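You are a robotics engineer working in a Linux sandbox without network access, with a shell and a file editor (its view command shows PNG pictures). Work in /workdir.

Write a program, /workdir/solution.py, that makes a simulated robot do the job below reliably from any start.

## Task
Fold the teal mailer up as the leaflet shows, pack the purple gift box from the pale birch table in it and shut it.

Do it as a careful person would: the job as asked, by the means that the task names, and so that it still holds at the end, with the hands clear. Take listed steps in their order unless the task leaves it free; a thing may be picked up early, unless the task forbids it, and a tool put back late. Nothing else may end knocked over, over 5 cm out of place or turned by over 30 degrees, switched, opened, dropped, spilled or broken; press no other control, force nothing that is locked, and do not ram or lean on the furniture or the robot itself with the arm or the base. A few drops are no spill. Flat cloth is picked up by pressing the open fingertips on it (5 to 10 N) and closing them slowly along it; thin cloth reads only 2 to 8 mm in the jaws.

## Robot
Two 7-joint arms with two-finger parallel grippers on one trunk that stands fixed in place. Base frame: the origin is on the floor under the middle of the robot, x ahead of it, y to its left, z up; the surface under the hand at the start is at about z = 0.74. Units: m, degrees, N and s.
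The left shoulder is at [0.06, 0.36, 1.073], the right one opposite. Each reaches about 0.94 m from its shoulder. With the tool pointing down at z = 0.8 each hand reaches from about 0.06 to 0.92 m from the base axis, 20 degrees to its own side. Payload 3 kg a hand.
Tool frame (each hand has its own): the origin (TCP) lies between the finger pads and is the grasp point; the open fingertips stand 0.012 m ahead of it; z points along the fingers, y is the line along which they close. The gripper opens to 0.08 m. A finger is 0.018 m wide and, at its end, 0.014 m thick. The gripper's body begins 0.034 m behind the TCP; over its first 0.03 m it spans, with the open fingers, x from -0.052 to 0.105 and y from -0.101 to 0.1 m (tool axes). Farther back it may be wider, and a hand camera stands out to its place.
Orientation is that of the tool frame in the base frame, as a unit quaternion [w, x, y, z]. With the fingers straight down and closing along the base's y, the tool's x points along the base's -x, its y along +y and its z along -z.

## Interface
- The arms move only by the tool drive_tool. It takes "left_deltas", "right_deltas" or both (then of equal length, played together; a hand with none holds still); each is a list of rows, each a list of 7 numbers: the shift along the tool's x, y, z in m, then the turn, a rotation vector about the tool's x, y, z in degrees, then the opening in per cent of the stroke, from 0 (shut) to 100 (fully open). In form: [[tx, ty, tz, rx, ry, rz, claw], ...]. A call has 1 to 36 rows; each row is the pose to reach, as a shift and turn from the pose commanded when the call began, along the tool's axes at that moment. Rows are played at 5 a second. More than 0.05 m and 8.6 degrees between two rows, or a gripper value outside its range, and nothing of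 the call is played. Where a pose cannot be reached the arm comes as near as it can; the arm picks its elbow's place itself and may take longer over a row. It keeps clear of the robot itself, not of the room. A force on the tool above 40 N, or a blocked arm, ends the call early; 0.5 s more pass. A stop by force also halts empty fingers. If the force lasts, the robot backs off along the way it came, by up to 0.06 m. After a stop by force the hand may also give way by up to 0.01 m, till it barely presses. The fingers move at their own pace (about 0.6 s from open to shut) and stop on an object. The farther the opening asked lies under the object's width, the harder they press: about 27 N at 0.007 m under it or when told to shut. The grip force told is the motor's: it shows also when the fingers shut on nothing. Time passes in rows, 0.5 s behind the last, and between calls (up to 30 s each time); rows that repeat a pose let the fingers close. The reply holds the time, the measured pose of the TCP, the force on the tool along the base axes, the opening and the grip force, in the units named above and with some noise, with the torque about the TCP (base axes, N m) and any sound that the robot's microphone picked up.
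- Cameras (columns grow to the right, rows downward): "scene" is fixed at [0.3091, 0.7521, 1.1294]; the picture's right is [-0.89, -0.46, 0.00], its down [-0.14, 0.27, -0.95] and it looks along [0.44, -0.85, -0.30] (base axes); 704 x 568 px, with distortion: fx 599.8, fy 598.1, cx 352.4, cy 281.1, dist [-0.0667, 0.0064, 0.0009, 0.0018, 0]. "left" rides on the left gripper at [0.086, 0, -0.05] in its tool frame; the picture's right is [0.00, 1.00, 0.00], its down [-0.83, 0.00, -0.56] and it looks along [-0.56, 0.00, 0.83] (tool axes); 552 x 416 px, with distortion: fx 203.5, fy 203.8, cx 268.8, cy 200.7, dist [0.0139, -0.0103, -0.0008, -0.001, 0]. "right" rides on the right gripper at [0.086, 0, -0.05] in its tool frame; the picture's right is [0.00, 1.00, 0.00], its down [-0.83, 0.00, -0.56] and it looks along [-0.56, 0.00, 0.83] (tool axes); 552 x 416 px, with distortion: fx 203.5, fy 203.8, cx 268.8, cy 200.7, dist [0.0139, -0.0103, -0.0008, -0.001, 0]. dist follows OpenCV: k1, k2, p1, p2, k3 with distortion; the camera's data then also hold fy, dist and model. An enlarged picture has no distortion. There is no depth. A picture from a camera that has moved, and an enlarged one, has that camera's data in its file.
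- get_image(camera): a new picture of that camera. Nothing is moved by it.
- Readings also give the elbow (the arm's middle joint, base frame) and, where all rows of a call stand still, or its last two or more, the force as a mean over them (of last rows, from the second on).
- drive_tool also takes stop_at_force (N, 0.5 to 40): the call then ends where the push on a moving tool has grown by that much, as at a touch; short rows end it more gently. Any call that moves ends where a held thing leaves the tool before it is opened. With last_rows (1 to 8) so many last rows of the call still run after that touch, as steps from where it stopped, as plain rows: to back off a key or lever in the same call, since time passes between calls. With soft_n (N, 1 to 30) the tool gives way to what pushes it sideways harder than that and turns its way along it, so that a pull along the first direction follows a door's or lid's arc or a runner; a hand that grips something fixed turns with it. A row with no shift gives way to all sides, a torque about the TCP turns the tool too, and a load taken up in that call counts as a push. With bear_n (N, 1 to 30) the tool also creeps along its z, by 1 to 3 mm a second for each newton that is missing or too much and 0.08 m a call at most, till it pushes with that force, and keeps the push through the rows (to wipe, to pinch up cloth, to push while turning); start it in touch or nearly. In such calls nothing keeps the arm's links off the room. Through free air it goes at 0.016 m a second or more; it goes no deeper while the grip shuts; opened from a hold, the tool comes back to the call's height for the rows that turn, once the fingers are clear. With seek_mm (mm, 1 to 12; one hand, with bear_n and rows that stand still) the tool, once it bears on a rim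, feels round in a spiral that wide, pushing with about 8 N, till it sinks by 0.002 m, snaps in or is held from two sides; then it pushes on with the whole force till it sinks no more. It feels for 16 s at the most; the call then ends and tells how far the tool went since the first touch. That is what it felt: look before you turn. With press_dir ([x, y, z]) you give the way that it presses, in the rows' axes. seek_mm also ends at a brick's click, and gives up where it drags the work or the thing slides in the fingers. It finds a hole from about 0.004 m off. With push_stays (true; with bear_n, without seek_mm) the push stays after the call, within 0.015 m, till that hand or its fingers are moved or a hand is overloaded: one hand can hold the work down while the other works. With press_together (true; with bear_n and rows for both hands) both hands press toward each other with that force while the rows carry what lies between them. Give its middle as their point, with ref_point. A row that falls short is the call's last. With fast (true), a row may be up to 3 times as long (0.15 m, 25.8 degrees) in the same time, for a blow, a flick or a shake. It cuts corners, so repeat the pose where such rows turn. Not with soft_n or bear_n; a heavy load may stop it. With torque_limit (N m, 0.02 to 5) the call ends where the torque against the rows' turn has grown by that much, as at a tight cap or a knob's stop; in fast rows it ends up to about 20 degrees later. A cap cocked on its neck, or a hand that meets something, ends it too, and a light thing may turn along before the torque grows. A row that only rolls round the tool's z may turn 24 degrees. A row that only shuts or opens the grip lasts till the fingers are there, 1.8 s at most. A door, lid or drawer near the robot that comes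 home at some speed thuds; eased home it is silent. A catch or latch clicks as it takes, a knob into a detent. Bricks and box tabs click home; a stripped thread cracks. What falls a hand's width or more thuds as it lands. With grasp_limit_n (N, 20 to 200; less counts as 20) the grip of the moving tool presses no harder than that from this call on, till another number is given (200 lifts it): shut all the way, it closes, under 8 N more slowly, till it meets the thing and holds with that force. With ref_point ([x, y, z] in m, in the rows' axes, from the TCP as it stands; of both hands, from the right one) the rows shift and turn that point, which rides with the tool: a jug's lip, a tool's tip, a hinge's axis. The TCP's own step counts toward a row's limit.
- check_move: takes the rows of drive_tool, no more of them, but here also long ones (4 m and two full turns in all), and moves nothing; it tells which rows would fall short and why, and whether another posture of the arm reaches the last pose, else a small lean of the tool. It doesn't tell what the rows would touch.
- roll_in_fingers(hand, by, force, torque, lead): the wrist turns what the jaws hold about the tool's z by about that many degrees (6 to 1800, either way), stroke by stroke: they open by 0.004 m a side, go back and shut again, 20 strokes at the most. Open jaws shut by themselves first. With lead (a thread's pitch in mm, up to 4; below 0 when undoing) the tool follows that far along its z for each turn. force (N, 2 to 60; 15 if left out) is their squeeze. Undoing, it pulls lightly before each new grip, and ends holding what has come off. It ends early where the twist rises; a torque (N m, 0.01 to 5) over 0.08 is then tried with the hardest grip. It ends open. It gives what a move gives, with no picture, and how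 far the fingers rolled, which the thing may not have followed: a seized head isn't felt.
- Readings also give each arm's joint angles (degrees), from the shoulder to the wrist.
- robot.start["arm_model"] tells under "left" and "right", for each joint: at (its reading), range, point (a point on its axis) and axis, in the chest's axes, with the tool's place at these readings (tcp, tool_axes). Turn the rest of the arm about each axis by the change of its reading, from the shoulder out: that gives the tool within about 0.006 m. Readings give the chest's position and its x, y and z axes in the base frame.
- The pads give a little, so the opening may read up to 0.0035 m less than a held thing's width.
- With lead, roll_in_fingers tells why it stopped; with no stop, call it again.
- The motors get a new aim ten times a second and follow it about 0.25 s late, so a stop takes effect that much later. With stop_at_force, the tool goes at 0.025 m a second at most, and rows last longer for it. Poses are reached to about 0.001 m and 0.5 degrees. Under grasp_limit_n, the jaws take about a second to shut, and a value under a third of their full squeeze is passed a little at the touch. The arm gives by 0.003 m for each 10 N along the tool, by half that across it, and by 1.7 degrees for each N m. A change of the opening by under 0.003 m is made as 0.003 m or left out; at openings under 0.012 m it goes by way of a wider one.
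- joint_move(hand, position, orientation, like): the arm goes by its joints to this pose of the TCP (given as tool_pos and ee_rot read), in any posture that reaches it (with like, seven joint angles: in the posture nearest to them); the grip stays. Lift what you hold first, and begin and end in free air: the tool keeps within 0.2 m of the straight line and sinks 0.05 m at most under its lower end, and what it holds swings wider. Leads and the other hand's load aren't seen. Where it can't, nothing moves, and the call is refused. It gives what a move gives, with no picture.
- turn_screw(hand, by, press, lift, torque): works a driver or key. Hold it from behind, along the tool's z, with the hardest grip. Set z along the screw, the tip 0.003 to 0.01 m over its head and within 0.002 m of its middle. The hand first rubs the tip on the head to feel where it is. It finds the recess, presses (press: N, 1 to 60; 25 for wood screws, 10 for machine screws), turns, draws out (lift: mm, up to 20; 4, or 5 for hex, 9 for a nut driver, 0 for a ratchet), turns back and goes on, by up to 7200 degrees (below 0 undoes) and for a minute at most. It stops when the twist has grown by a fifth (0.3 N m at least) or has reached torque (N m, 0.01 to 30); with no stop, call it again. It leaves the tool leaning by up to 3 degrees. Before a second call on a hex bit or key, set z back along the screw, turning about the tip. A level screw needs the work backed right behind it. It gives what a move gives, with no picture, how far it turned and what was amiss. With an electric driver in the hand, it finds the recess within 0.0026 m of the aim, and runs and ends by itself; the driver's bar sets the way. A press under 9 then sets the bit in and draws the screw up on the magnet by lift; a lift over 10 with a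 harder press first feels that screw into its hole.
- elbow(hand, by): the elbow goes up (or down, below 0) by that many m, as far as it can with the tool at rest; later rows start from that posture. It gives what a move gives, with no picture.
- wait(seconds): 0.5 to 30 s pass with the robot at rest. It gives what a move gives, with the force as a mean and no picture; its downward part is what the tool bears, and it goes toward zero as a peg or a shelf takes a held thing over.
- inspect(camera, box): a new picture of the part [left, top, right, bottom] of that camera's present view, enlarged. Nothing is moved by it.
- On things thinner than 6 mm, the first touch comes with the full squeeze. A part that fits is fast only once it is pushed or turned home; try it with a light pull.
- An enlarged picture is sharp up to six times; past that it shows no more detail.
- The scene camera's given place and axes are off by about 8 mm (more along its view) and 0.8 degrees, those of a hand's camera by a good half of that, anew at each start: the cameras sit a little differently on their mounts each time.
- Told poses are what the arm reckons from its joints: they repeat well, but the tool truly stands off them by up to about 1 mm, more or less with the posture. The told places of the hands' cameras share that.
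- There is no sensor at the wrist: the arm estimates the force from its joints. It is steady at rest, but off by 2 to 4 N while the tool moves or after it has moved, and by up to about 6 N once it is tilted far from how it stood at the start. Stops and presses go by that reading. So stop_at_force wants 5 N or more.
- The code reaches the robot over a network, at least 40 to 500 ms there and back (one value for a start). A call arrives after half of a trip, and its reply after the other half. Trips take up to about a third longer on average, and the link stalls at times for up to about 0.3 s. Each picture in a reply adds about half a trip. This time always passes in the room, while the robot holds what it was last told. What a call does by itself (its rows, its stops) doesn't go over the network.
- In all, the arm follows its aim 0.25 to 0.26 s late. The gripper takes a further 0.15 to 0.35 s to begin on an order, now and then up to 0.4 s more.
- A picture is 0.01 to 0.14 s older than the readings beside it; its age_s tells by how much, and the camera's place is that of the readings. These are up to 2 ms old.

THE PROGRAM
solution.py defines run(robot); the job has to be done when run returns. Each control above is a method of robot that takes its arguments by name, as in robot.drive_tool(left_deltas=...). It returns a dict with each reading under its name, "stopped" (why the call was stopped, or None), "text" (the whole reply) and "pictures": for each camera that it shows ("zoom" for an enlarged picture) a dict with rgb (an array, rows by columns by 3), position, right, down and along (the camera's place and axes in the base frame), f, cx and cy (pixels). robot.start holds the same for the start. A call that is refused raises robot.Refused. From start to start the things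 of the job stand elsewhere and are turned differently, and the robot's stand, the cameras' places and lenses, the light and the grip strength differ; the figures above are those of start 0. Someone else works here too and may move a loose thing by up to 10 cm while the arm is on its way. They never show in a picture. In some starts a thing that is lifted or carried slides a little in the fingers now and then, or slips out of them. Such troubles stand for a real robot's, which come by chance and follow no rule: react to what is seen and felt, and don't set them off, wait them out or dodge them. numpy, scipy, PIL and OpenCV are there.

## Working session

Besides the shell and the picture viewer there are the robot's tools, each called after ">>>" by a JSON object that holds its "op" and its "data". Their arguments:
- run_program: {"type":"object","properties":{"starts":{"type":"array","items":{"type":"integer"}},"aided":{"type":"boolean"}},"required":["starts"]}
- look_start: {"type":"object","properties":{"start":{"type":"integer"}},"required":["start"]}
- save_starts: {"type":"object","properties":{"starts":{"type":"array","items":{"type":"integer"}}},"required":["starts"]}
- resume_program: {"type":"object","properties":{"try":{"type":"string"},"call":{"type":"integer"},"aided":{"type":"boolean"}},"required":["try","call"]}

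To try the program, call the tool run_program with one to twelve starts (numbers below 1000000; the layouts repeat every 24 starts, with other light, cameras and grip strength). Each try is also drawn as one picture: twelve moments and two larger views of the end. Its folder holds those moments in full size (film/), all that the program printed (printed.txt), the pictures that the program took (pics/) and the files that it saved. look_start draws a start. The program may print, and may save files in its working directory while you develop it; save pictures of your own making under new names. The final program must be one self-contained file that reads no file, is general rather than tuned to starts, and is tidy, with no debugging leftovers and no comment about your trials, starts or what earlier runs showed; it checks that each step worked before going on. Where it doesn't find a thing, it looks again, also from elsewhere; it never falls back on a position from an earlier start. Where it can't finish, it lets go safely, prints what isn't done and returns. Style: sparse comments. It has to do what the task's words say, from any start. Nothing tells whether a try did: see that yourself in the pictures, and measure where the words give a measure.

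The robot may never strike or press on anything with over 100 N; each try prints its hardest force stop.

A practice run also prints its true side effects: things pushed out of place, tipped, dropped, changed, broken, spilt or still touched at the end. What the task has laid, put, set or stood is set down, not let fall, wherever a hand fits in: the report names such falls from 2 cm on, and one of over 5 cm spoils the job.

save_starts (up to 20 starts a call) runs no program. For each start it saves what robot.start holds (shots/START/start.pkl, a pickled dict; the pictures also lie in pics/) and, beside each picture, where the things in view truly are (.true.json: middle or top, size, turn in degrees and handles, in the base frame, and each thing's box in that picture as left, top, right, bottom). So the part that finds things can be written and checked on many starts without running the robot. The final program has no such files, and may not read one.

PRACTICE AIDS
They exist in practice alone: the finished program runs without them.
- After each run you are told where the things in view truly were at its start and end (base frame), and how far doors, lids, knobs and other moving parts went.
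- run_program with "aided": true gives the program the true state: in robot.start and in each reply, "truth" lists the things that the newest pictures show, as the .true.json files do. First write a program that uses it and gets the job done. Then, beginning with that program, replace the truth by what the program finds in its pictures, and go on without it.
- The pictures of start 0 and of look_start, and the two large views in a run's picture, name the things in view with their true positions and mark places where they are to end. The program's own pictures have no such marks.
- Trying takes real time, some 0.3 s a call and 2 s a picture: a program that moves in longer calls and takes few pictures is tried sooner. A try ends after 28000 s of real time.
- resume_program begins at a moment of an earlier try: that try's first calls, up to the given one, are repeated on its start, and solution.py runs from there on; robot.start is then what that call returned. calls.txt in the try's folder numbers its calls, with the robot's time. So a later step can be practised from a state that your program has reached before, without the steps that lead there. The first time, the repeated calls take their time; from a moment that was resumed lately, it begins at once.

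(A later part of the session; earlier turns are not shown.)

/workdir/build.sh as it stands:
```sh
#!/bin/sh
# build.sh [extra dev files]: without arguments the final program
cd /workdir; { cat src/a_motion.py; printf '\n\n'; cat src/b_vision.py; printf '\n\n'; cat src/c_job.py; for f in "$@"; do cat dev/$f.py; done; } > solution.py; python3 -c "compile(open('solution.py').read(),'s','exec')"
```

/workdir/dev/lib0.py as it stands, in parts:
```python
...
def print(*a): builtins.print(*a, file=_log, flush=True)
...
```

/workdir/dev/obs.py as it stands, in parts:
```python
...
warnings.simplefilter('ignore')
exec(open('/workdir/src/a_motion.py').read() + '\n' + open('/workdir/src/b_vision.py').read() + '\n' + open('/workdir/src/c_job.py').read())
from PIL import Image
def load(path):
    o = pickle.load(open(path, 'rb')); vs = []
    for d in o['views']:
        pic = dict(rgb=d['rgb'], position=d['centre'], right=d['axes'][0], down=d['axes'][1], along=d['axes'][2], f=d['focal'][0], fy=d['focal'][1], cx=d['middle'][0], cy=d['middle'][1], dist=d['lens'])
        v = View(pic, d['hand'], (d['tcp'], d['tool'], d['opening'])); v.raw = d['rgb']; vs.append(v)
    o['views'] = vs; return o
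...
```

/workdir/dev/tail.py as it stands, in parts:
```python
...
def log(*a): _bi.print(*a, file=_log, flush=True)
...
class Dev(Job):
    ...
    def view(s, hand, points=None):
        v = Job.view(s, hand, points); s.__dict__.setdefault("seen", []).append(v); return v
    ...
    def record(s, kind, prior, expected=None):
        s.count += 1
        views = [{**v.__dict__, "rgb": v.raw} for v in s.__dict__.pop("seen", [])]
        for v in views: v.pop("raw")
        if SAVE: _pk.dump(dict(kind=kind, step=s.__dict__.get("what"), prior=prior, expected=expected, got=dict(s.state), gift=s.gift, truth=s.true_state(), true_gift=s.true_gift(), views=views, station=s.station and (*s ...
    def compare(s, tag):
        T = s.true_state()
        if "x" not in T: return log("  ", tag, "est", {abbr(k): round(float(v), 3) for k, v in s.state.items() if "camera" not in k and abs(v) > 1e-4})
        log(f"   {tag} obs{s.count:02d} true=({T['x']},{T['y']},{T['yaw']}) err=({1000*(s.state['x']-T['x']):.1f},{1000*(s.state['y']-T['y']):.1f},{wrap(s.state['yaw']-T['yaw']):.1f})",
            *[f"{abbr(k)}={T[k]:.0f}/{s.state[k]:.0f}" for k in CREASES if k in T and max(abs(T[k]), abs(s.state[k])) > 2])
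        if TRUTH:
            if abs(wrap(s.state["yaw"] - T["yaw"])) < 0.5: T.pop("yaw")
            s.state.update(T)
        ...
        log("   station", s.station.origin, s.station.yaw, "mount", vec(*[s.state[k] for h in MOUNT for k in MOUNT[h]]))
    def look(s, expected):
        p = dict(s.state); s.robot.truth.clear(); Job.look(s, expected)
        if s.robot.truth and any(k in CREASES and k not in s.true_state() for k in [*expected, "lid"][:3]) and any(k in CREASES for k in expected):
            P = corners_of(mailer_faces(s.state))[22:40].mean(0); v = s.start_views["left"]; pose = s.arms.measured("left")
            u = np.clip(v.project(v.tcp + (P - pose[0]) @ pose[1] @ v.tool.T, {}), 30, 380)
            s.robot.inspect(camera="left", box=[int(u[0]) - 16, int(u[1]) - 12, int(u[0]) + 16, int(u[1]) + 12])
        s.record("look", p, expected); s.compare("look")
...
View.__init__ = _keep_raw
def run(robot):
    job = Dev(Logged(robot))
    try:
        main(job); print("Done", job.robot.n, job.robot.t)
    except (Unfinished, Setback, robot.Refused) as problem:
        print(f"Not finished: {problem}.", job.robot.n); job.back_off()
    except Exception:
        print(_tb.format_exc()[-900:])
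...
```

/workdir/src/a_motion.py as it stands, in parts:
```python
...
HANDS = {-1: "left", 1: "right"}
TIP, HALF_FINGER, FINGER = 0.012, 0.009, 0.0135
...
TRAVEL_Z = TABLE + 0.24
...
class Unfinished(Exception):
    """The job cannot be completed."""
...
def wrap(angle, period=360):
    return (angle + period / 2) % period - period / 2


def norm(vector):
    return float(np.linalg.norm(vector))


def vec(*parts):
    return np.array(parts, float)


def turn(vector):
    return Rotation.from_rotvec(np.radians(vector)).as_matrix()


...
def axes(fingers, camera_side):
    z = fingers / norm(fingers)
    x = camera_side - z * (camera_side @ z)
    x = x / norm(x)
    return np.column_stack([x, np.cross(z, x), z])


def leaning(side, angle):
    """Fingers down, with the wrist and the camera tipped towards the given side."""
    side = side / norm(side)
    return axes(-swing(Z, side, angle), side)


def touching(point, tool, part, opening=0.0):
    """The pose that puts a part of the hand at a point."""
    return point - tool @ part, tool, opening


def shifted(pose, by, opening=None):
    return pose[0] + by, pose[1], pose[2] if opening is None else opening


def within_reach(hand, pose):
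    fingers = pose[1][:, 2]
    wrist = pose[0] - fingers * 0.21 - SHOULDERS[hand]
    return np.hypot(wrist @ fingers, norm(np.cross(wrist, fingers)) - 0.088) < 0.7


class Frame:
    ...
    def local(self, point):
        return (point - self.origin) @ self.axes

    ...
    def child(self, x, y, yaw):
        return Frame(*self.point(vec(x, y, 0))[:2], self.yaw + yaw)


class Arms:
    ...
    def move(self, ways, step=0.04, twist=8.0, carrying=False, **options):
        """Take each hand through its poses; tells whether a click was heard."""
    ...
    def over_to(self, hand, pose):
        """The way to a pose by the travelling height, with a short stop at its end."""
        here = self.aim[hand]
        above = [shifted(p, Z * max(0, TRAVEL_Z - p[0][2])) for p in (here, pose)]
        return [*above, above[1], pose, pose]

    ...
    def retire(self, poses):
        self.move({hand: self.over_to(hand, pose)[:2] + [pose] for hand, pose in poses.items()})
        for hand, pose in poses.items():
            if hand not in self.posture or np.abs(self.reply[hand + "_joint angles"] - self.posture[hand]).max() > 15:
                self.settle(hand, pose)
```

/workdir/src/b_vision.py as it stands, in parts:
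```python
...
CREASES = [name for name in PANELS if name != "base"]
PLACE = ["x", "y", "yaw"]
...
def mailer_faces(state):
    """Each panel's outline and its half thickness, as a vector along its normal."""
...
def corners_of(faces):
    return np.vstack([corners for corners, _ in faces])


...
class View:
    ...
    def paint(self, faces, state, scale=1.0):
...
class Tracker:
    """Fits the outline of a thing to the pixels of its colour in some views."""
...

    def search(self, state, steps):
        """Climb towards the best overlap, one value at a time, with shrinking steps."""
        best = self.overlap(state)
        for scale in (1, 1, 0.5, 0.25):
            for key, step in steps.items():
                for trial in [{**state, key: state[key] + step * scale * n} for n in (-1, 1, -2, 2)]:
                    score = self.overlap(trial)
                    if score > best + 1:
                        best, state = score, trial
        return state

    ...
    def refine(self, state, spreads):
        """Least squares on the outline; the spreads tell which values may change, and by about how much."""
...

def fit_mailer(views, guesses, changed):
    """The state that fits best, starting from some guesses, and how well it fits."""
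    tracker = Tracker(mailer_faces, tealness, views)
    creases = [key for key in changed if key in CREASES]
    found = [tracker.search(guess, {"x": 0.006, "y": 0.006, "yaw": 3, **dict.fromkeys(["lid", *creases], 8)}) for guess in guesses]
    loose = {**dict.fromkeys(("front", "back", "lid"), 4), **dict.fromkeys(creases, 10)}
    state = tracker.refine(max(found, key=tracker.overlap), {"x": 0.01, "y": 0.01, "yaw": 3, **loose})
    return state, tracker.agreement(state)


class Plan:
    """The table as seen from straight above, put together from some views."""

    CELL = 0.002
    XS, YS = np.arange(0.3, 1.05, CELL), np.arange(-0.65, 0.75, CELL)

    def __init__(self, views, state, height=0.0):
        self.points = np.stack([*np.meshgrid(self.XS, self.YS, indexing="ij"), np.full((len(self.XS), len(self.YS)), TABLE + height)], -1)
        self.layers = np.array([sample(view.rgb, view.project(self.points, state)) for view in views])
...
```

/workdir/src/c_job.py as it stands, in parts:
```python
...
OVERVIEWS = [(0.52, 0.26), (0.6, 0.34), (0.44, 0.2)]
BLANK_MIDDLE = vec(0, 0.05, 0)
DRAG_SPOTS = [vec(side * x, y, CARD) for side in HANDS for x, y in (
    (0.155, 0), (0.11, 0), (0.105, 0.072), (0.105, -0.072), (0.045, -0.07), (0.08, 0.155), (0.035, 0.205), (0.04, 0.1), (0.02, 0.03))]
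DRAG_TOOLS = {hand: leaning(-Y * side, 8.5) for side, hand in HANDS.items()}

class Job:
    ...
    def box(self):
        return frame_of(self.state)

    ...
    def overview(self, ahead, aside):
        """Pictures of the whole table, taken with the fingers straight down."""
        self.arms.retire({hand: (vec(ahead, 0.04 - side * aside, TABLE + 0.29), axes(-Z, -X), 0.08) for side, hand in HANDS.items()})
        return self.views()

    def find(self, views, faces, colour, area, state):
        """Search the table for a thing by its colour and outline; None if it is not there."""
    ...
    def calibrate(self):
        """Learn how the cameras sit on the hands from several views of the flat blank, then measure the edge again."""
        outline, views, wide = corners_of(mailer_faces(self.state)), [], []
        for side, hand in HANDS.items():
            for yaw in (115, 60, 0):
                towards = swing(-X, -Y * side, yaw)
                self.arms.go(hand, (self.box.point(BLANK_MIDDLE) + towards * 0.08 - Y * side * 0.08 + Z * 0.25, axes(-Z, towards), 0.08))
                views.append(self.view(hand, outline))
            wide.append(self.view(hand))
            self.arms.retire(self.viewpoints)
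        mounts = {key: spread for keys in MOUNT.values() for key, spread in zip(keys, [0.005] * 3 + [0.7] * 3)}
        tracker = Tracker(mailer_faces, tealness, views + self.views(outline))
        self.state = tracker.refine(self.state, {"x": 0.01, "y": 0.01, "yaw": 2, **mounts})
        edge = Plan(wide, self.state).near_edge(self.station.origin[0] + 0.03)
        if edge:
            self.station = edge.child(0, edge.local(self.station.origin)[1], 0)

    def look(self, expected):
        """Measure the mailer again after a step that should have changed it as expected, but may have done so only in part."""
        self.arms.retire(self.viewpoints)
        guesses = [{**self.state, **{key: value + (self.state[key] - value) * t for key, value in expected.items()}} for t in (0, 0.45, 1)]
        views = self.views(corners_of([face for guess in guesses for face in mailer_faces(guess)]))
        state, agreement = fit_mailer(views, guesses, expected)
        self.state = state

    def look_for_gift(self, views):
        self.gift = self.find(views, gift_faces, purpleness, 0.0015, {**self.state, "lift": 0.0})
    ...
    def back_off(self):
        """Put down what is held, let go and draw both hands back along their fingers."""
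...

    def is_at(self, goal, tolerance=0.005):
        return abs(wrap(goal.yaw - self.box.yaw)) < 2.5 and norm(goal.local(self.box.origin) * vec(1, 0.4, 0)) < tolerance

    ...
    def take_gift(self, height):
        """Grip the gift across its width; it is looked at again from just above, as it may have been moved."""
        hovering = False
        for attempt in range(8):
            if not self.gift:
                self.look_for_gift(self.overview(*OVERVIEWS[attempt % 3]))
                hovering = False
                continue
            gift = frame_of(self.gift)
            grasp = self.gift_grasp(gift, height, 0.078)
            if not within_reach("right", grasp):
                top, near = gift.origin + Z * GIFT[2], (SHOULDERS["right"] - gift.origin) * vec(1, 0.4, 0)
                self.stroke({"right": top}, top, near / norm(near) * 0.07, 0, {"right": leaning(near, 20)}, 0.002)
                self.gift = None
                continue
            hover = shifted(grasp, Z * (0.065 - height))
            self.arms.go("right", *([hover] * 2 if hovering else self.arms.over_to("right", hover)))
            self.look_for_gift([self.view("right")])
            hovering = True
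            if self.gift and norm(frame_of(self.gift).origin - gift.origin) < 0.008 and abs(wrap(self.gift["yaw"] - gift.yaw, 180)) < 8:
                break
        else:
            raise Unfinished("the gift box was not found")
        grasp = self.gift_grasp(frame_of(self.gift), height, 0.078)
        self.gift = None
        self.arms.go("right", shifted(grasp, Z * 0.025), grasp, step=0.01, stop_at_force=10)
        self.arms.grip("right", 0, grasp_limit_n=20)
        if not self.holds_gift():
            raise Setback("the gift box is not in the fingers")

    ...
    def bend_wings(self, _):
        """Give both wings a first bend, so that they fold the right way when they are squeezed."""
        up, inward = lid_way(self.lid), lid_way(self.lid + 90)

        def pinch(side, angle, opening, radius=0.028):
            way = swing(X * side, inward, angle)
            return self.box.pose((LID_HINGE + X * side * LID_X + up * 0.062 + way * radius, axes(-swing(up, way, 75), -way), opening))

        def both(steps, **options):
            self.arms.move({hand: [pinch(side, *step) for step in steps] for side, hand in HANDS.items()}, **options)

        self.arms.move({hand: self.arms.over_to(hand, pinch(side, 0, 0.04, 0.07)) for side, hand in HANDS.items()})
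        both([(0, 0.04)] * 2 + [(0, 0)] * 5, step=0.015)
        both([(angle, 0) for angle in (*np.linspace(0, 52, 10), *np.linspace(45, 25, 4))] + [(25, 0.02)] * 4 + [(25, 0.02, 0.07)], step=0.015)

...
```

```bash
cd /workdir; cat dev/geo.py; sed -n 1,45p dev/lib1.py
```

```text
import numpy as np, cv2, pickle, itertools
from scipy.spatial.transform import Rotation as Rot
from scipy.spatial import ConvexHull
np.set_printoptions(precision=4, suppress=True, linewidth=200)
def rv(v): return Rot.from_rotvec(np.radians(v)).as_matrix()
def unit(v): v=np.asarray(v,float); return v/np.linalg.norm(v)
def frame(z,x):
    z=unit(z); x=np.asarray(x,float); x=unit(x-z*(x@z)); return np.column_stack([x,np.cross(z,x),z])
def q2R(q): return Rot.from_quat([q[1], q[2], q[3], q[0]]).as_matrix()
def box(x,y,z): return np.array(list(itertools.product(x,y,z)),float)
def cyl(a,b,r,n=12):
    a=np.array(a,float);b=np.array(b,float); d=unit(b-a); F=frame(d,[0.3,0.5,0.81]); t=np.arange(n)*2*np.pi/n
    ring=r*(np.outer(np.cos(t),F[:,0])+np.outer(np.sin(t),F[:,1])); return np.vstack([a+ring,b+ring])
CAMR=np.array([[0,1,0],[-0.83,0,-0.56],[-0.56,0,0.83]]).T
def hand(w):
    P={}
    for s,n in((1,'f+'),(-1,'f-')):
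        o=w/2
        P[n+'tip']=box((-0.009,0.009),(s*o,s*(o+0.0135)),(0.012,-0.006))
        P[n]=np.vstack([box((-0.009,0.009),(s*(o+0.006),s*(o+0.0135)),(-0.005,)),box((-0.0105,0.0105),(s*(o+0.012),s*(o+0.026)),(-0.024,)),box((-0.0105,0.0105),(s*(o+0.004),s*(o+0.026)),(-0.036,))])
    P['body']=np.vstack([box((-0.016,0.016),(-0.098,0.098),(-0.034,)),box((-0.02,0.02),(-0.102,0.102),(-0.045,)),box((-0.027,0.027),(-0.102,0.102),(-0.085,)),box((-0.031,0.031),(-0.09,0.09),(-0.105,))])
    P['blk']=box((-0.052,-0.025),(-0.02,0.02),(-0.046,-0.09))
    P['cam']=box((-0.0125,0.0125),(-0.0125,0.0125),(-0.027,-0.002))@CAMR.T+[0.086,0,-0.05]
    P['stalk']=cyl([0.03,0,-0.1],[0.09,0,-0.062],0.006,6)
    P['pilot']=box((-0.04,0.04),(-0.09,-0.03),(-0.105,-0.145))
    P['cable']=box((-0.015,0.015),(0.03,0.102),(-0.1,-0.127))
    P['l7']=cyl([0,0,-0.1],[0,0,-0.16],0.045)
    return P
AM=pickle.load(open('/workdir/shots/0/start.pkl','rb'))['arm_model']
CH=np.array([0,0,1.0731])
def fk(h,q):
    m=AM[h]; R=np.eye(3); t=np.zeros(3); pts=[];axs=[];Ts=[]
    for i in range(7):
        a=R@unit(m['axis'][i]); p=R@np.array(m['point'][i])+t
        pts.append(p+CH); axs.append(a)
        Q=Rot.from_rotvec(a*np.radians(q[i]-m['at'][i])).as_matrix()
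        R=Q@R; t=Q@(t-p)+p
    Rt=Rot.from_matrix(np.array(m['tool_axes']).T).as_matrix()
    return R@np.array(m['tcp'])+t+CH, R@Rt, np.array(pts), np.array(axs)
def ik(h,p,R,q0=None,it=100):
    m=AM[h]; q=np.array(m['at'] if q0 is None else q0,float); rg=np.array(m['range']); mid=rg.mean(1); half=(rg[:,1]-rg[:,0])/2
    for k in range(it):
        pp,RR,pts,axs=fk(h,q)
        e=np.r_[p-pp,0.3*Rot.from_matrix(R@RR.T).as_rotvec()]
        J=np.vstack([np.cross(axs,pp-pts).T,0.3*axs.T])
        n=np.linalg.norm(e)
        if n>0.1:e*=0.1/n
        Ji=J.T@np.linalg.inv(J@J.T+1e-4*np.eye(6))
        u=(q-mid)/half
        dq=Ji@e+(np.eye(7)-Ji@J)@(-0.15*u**5-0.02*np.radians(q-m['at'])*[0,0,1,0,0,0,0])*(k<it-10)
        q=np.clip(q+np.degrees(dq),rg[:,0],rg[:,1])
        if n<2e-4 and np.abs(dq).max()<2e-3:break
    return q,n,np.min(np.minimum(q-rg[:,0],rg[:,1]-q))
def links(h,q):
    p,R,pts,axs=fk(h,q); P={}
    w=pts[5]; f=p-R[:,2]*0.207; a6=axs[5]
    P['l6']=np.vstack([cyl(f+R[:,2]*0.05,f-R[:,2]*0.075,0.046),cyl(w-a6*0.05,w+a6*0.05,0.05)])
    d=unit(w-pts[3]); sg=1
    P['l5']=np.vstack([cyl(w,w+sg*a6*0.125,0.05),cyl(w-d*0.2,w-d*0.2+sg*a6*0.08,0.04)])
    P['l5b']=cyl(w-d*0.15,pts[3],0.06)
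    u=R@unit([1,-1,0])
    return P
def proj(p,P):
    d=np.asarray(P)-p['position']; w=d@p['along']; x=(d@p['right'])/w; y=(d@p['down'])/w
    k1,k2,p1,p2,k3=p.get('dist',np.zeros(5)); r2=x*x+y*y; f=1+k1*r2+k2*r2*r2
    return np.stack([(x*f+2*p1*x*y+p2*(r2+2*x*x))*p['f']+p['cx'],(y*f+p1*(r2+2*y*y)+2*p2*x*y)*p.get('fy',p['f'])+p['cy']],-1)

from scipy.optimize import nnls
def dist(A,B):
    ca,cb=A.mean(0),B.mean(0)
    g=np.linalg.norm(ca-cb)-np.linalg.norm(A-ca,axis=1).max()-np.linalg.norm(B-cb,axis=1).max()
    if g>0.04: return g
    W=30.0; na,nb=len(A),len(B)
    Mx=np.vstack([np.hstack([(A-ca).T,-(B-ca).T]),W*np.r_[np.ones(na),np.zeros(nb)],W*np.r_[np.zeros(na),np.ones(nb)]])
    x,r=nnls(Mx,np.array([0,0,0,W,W]),maxiter=2000); return np.linalg.norm(Mx[:3]@x)
def world(h,p,R,w=0.0,arm=True,q0=None):
    P={k:v@R.T+p for k,v in hand(w).items()}; info=None
    if arm:
        q,e,mg=ik(h,p,R,q0); P.update(links(h,q)); info=(q.round(0),round(e,4),round(mg))
    return P,info
def closest(A,B,n=3):
    return [(round(1000*d,1),a,b) for d,a,b in sorted((dist(A[a],B[b]),a,b) for a in A for b in B)[:n]]
def low(A,n=3): return sorted((round(float(v[:,2].min()-0.74)*1000,1),k) for k,v in A.items() if not k.startswith('f'))[:n]
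def yaw_of(M): return np.degrees(np.arctan2(M[1, 0], M[0, 0]))
def wrap(a): return (a + 180) % 360 - 180
def sind(a): return np.sin(np.radians(a))
def cosd(a): return np.cos(np.radians(a))
RH = {'left': frame([0, -0.15, -1], [0, 1, 0]), 'right': frame([0, 0.15, -1], [0, -1, 0])}
def stroke(b, c, M, pts, d, dpsi, ctr=(0, 0), dz=0.003):
    P = {h: c + M @ np.array([*q, 0]) for h, q in pts.items()}; z0 = 0.0152; o = c + M @ [*ctr, 0]
    b.play({h: b.line(h, [(P[h] + Z * 0.05, RH[h], 0), (P[h] + Z * (z0 + 0.003),)]) for h in pts})
    b.play({h: b.line(h, [(P[h] + Z * (z0 - dz),)], v=0.002) for h in pts})
    n = int((np.linalg.norm(d) + (abs(np.radians(dpsi)) * max(np.linalg.norm(P[h] - o) for h in pts))) / 0.008) + 1
    b.play({h: [(o + np.array([*d, 0]) * t + rv([0, 0, dpsi * t]) @ (P[h] - o) + Z * (z0 - dz), RH[h], 0) for t in np.arange(1, n + 1) / n] + b.line(h, []) for h in pts})
    b.play({h: b.line(h, [(b.cmd[h][0] + Z * 0.04,)]) for h in pts})
def lowest(R, w):
    return min((R @ [sx * 0.009, sy * (w / 2 + 0.0135), 0.012])[2] for sx in (-1, 1) for sy in (-1, 1))
def press_pose(P, R, w):
    """fingertips' lowest edge at P"""
    p = P - R @ [0.009 * -np.sign(round(R[2, 0], 3)), 0, 0.012]; p[2] = P[2] - lowest(R, w)
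    return p
def push_pose(o, u, A, lean, L, r, over=0.008, g=0):
    """finger side behind a flap hinged at o, flat along u, raised by A"""
    R = frame(-Z - u * np.tan(np.radians(lean)), u); d = u * cosd(A) + Z * sind(A); n = u * sind(A) - Z * cosd(A)
    e = o + d * L + R[:, 2] * over if A + lean <= 90 else o + d * r + n * 0.001
    return e + R @ [0.009, 0, -0.012], R, g
PAIRS = [((-0.156, 0), (0.156, 0)), ((0, 0.213), (0, -0.074))]
def place(b, ct, yt, tol=0.004, n=14):
    for i in range(n):
        c, M = where(b); y = yaw_of(M); e = wrap(yt - y); say('  place', c[:2], round(y, 1))
        ctr = np.array([0, 0.055, 0]); d = (np.array([*ct, 0.74]) + rv([0, 0, yt]) @ ctr - c - M @ ctr)[:2]
        if abs(e) < 2 and np.linalg.norm(np.array(ct) - c[:2]) < tol: return c, M
        dpsi = np.clip(e / 0.78, -42, 42)
        if abs(e) > 30: d = d + [0.08, 0]
        d = d * min(1.15, (0.04 if abs(e) > 30 else 0.1) / np.linalg.norm(d))
        Mm = M @ rv([0, 0, dpsi * 0.5])
        pr = max(PAIRS, key=lambda q: abs((Mm @ unit([q[0][0] - q[1][0], q[0][1] - q[1][1], 0]))[1]))
        pr = sorted(pr, key=lambda q: -(Mm @ [*q, 0])[1]); pts = {}
        for h, q in zip(H, pr):
            q = np.array([*q, 0.]); mv = M.T @ [*d, 0] + np.radians(dpsi) * np.cross(Z, q - ctr)
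            pts[h] = (q - 0.1 * mv)[:2]
        try: stroke(b, c, M, pts, d, dpsi, ctr[:2])
        except SystemError as e:
            say('stop', e); b.play({h: b.line(h, [(b.cmd[h][0] + Z * 0.04, None, 0)]) for h in H})
    return where(b)
def edge_pose(R, local, P, g=0):
    """tool pose that puts the tool point `local` at P"""
    return P - R @ np.asarray(local, float), R, g
```

```bash
cd /workdir; python3 - <<'E'
import re
def sub(path, old, new):
    s=open(path).read(); assert s.count(old)==1,(path,old,s.count(old)); open(path,'w').write(s.replace(old,new))
A,B,C='src/a_motion.py','src/b_vision.py','src/c_job.py'
sub(A,'''        self.move({hand: self.over_to(hand, pose)[:2] + [pose] for hand, pose in poses.items()})
        for hand''','''        try:
            self.move({hand: self.over_to(hand, pose)[:2] + [pose] for hand, pose in poses.items()})
        except Setback:
            if min(self.aim[hand][0][2] for hand in poses) < TRAVEL_Z - 0.02:
                raise
        for hand''')
sub(A,'''def shifted(pose''','''def standing(point, tool, opening=0.0):
    """The pose that puts the lowest edge of the fingertips at a point."""
    return touching(point, tool, Z * TIP - vec(HALF_FINGER, FINGER, 0) * np.sign(tool[2].round(2)), opening)


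def shifted(pose''')
sub(B,'''    def search(self''','''    def cover(self, state):
        """The share of the thing's area that has its colour."""
        faces = self.faces(state)
        seen = np.concatenate([signs[view.paint(faces, state, self.COARSE) > 0] for view, signs in zip(self.views, self.signs)])
        return (seen > 0).sum() / max(np.count_nonzero(seen), 1)

    def search(self''')
s=open(B).read(); a=s.index('def fit_mailer'); b=s.index('class Plan')
open(B,'w').write(s[:a]+'''def loose_creases(state, changed):
    """The creases that can be seen and may have moved."""
    locked = [hand for hand in HANDS.values() if state[hand + " outer"] > 70]
    fast = [f"{hand} {part}" for hand in locked for part in ("top", "inner", "front ear", "back ear")] + ["front", "back"] * len(locked)
    springy = ["front"] * (state["front"] > 20) + ["back", "lid"] * (state["back"] > 20)
    return [crease for crease in CREASES if (crease in changed or crease in springy) and crease not in fast]


def fit_mailer(views, guesses, changed):
    """The state that fits best, starting from some guesses, and how well it fits."""
    tracker = Tracker(mailer_faces, tealness, views)
    found = [tracker.search(guess, {"x": 0.006, "y": 0.006, "yaw": 3, **dict.fromkeys(loose_creases(guess, changed), 8)}) for guess in guesses]
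    best = max(found, key=tracker.overlap)
    state = tracker.refine(best, {"x": 0.01, "y": 0.01, "yaw": 3, **dict.fromkeys(loose_creases(best, changed), 6)})
    return state, tracker.cover(state)


'''+s[b:])
sub(C,'''DRAG_TOOLS = {hand: leaning(-Y * side, 8.5) for side, hand in HANDS.items()}''','''DRAG_TOOLS = {hand: [turn(-Y * lean) @ leaning(-Y * side, 8.5) for lean in (0, 15)] for side, hand in HANDS.items()}''')
sub(C,'''TABLE + 0.29), axes(-Z, -X), 0.08)''','''TABLE + 0.29), axes(-Z, -X), 0.0)''')
sub(C,'''        self.arms.retire(self.viewpoints)
        guesses = [{**self.state, **{key: value + (self.state[key] - value) * t for key, value in expected.items()}} for t in (0, 0.45, 1)]
        views = self.views(corners_of([face for guess in guesses for face in mailer_faces(guess)]))
        state, agreement = fit_mailer(views, guesses, expected)
        self.state = state
''','''        try:
            self.arms.retire(self.viewpoints)
        except Setback:
            self.back_off()
            self.arms.retire(self.viewpoints)
        guesses = [{**self.state, **{key: value + (self.state[key] - value) * t for key, value in expected.items()}} for t in (0, 0.45, 1)]
        for place in (None, *OVERVIEWS[:2]):
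            if place:
                views = self.overview(*place)
                guesses = [self.find(views, mailer_faces, tealness, 0.008, guess) or guess for guess in guesses]
                self.arms.retire(self.viewpoints)
            state, cover = fit_mailer(self.views(corners_of([face for guess in guesses for face in mailer_faces(guess)])), guesses, expected)
            if cover > 0.85:
                self.state = state
                return
        raise Unfinished("the mailer was lost from sight")
''')
s=open(C).read(); a=s.index('    def stroke('); b=s.index('    def is_at(')
open(C,'w').write(s[:a]+'''    def stroke(self, contacts, middle, shift, spin, depth=0.003):
        """Drag what lies under the fingertips; each hand's contact is a point and the tool's axes."""
        def at(hand, t, height):
            point, tool = contacts[hand]
            return standing(middle + shift * t + turn(Z * spin * t) @ (point - middle) + Z * height, tool)

        self.arms.move({hand: self.arms.over_to(hand, at(hand, 0, 0.004)) for hand in contacts})
        self.arms.move({hand: [at(hand, 0, -depth)] for hand in contacts}, step=0.002)
        count = int((norm(shift) + 0.003 * abs(spin)) / 0.008) + 1
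        self.arms.move({hand: [at(hand, t, -depth) for t in np.arange(1, count + 1) / count] for hand in contacts})

    def drag_tracks(self, hand, middle, shift, spin):
        """The points on the blank that a hand can follow over the table, as their start, middle and end, each with a tool."""
        for spot in DRAG_SPOTS:
            track = np.array([middle + shift * t + turn(Z * spin * t) @ (self.box.point(spot) - middle) for t in (0, 0.5, 1)])
            tools = [tool for tool in DRAG_TOOLS[hand] if all(within_reach(hand, standing(point, tool)) for point in track)]
            if tools and self.station.local(track)[:, 0].min() > 0.02:
                yield track, tools[0]

    def drag_contacts(self, middle, shift, spin):
        """Where the hands press for a stroke: far apart, or with one hand alone if there is no turn to make."""
        tracks = {hand: list(self.drag_tracks(hand, middle, shift, spin)) for hand in HANDS.values()}
        pairs = [{"left": (left[0], left_tool), "right": (right[0], right_tool)} for left, left_tool in tracks["left"]
                 for right, right_tool in tracks["right"] if (left - right)[:, 1].min() > 0.17]
        if pairs or spin:
            return max(pairs, key=lambda p: norm(p["left"][0] - p["right"][0]) - norm(p["left"][0] + p["right"][0] - 2 * middle), default=None)
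        spot, hand, tool = min(((track[0], hand, tool) for hand in tracks for track, tool in tracks[hand]),
                               key=lambda one: norm(one[0] - middle - shift * 0.4), default=[None] * 3)
        return hand and {hand: (spot, tool)}

    def drag_blank(self, goal):
        """One stroke towards the goal; large turns are made well on the table. Returns the place that it should lead to."""
        middle, spin = self.box.point(BLANK_MIDDLE), wrap(goal.yaw - self.box.yaw)
        shift = goal.point(BLANK_MIDDLE) - middle
        if abs(spin) > 20:
            shift += goal.axes[:, 0] * 0.07
            spin *= norm(shift) < 0.05
        shift, spin = shift * min(1.12, 0.1 / norm(shift)), np.clip(spin * 1.2, -42, 42)
        for shift, spin in ((shift, spin), (shift * 0.6, spin * 0.6), (shift * 0.35, spin * 0.35), (shift, 0), (shift * 0.5, 0)):
            contacts = self.drag_contacts(middle, shift, spin)
            if contacts:
                self.stroke(contacts, middle, shift, spin)
                yaw = self.box.yaw + 0.83 * spin
                return dict(zip(PLACE, (*(middle + 0.88 * shift - turn(Z * yaw) @ BLANK_MIDDLE)[:2], yaw)))
        raise Unfinished("the blank is out of reach")

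'''+s[b:])
sub(C,'''                self.stroke({"right": top}, top, near / norm(near) * 0.07, 0, {"right": leaning(near, 20)}, 0.002)
''','''                lean = 20 if within_reach("right", standing(top, leaning(near, 20))) else 32
                self.stroke({"right": (top, leaning(near, lean))}, top, near / norm(near) * 0.07, 0, 0.002)
''')
sub(C,'''[(25, 0.02)] * 4 + [(25, 0.02, 0.07)], step=0.015)''','''[(25, 0.02)] * 4 + [(25, 0.02, 0.07), (0, 0.04, 0.07)], step=0.015)''')
sub('dev/tail.py','''    def look(s, expected):
        p = dict(s.state); s.robot.truth.clear(); Job.look(s, expected)
''','''    def look(s, expected):
        p = dict(s.state); s.robot.truth.clear(); COVERS.clear()
        try: Job.look(s, expected)
        except Unfinished: s.record("look", p, expected); s.compare("LOST"); raise
''')
sub('dev/tail.py','''log(f"   {tag} obs{s.count:02d} true''','''log(f"   {tag} obs{s.count:02d} {'/'.join('%.2f' % c for c in COVERS)} true''')
sub('dev/tail.py','''def run(robot):''','''COVERS, _fit = [], fit_mailer
def fit_mailer(*a):
    r = _fit(*a); COVERS.append(r[1]); return r
def run(robot):''')
E
cat > dev/t_drag.py <<'E'
exec(open('/workdir/dev/obs.py').read().split("if __name__")[0])
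import json
rng=np.random.default_rng(0)
for s in range(24):
    th={}
    for cam in ('scene','left','right'):
        for t in json.load(open(f'/workdir/shots/{s}/pics/000_{cam}.true.json'))['things']:
            n=t['name']
            if n=='gift box': n='o%d'%t['yaw'] if t['yaw'] in (3,5) else 'G'
            th[n]=(*t.get('centre',t.get('top'))[:2],t.get('yaw'))
    yel=th.get('o3') or (th['o5'][0],th['o5'][1]-0.68,3)
    j=Job.__new__(Job); j.state={**dict.fromkeys(CREASES,0.0),**dict(zip(PLACE,th['teal mailer']))}
    j.station=Frame(yel[0]-0.21,max(0,yel[1]+0.19),0); goal=j.station.child(0.025,0,0); out=[]; gaps=[]
    def stroke(contacts,middle,shift,spin):
        out.append(f"{len(contacts)}{''.join('L' if abs(c[1][2,1])>0.1 else '' for c in contacts.values())}:{1000*norm(shift):.0f}/{spin:.0f}")
        for t in np.linspace(0,1,8):
            P=middle+shift*t+(corners_of(mailer_faces(j.state))-middle)@turn(Z*spin*t).T
            gaps.append([np.linalg.norm(np.maximum(np.abs(P[:,:2]-[yel[0],yel[1]+dy])-[0.045,0.026],0),axis=1).min() for dy in (0,0.68)]+[yel[0]+0.14-P[:,0].max()])
    j.stroke=stroke
    for i in range(20):
        if j.is_at(goal,0.012): break
        j.state.update(j.drag_blank(goal))
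    print(s,len(out),np.round(1000*np.min(gaps,0)),*out)
E
python3 dev/t_drag.py
```

```text
0 4 [110. 142.  -7.] 2:89/0 2:1/42 2:0/42 2:78/23
1 5 [53. 44. 21.] 2:100/-0 2:100/-0 2:58/-0 2:1/-42 2:78/-12
2 6 [ 62.  61. -45.] 2:100/0 2:100/0 2:4/42 2:0/42 2:0/24 2:78/0
3 4 [132.  22.  12.] 2:100/-0 2:87/-0 2:1/-42 2:78/-7
4 4 [119.  60. -46.] 2:100/0 2:82/0 2:1/42 2:78/0
5 5 [159.  94. -39.] 2:100/0 2:23/42 2:0/42 2:0/33 2:78/0
6 3 [76. 37.  3.] 2:100/0 2:100/0 2:74/0
7 4 [172.  29. -20.] 2:100/0 2:39/42 2:1/27 2:78/0
8 4 [100.  81.  53.] 2L:100/-0 2L:55/-42 2:1/-34 2:78/-0
9 4 [59. 74.  1.] 2:100/-0 2:100/-0 2:4/-41 2:78/-0
10 4 [48. 38. -1.] 2:100/0 2:100/0 2:52/42 2:79/21
11 7 [52. 81. 22.] 2:100/-0 2:40/-42 2:1/-42 2:0/-42 2:0/-42 2:0/-40 2:78/-0
12 4 [136.  94. -55.] 2:100/0 2:51/42 2:1/42 2:78/23
13 3 [176.  89.  26.] 2:76/0 2:1/28 2:78/0
14 2 [113.  55.  18.] 2L:100/-5 2:100/-0
15 4 [36. 81. 24.] 2L:100/0 2:82/0 2:1/29 2:78/0
16 3 [106. 104.  23.] 2:88/0 2:1/42 2:78/15
17 5 [111.  42. -51.] 2:100/0 2:99/0 2:1/42 2:0/34 2:78/0
18 7 [ 23.  19. -72.] 2L:100/0 2:100/0 2:71/0 2:1/42 2:0/42 2:0/42 2:78/17
19 6 [ 25.  91. -20.] 2:100/0 2:93/0 2:1/42 2:0/42 2:0/29 2:78/0
20 5 [ 69.  84. -76.] 2:100/0 2:100/0 2:25/42 2:0/33 2:78/0
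21 5 [110. 116.  53.] 2:34/-42 2:0/-42 2:0/-42 2:0/-29 2:78/-0
22 8 [ 24. 129.  30.] 2:100/0 2:58/0 2:1/42 2:0/42 2:0/42 2L:0/42 2:0/41 2:78/0
23 3 [113.  10. -34.] 2:100/-13 2:100/-0 2:74/-0
```

```bash
cd /workdir; ./build.sh tail
```

```text
(no output)
```

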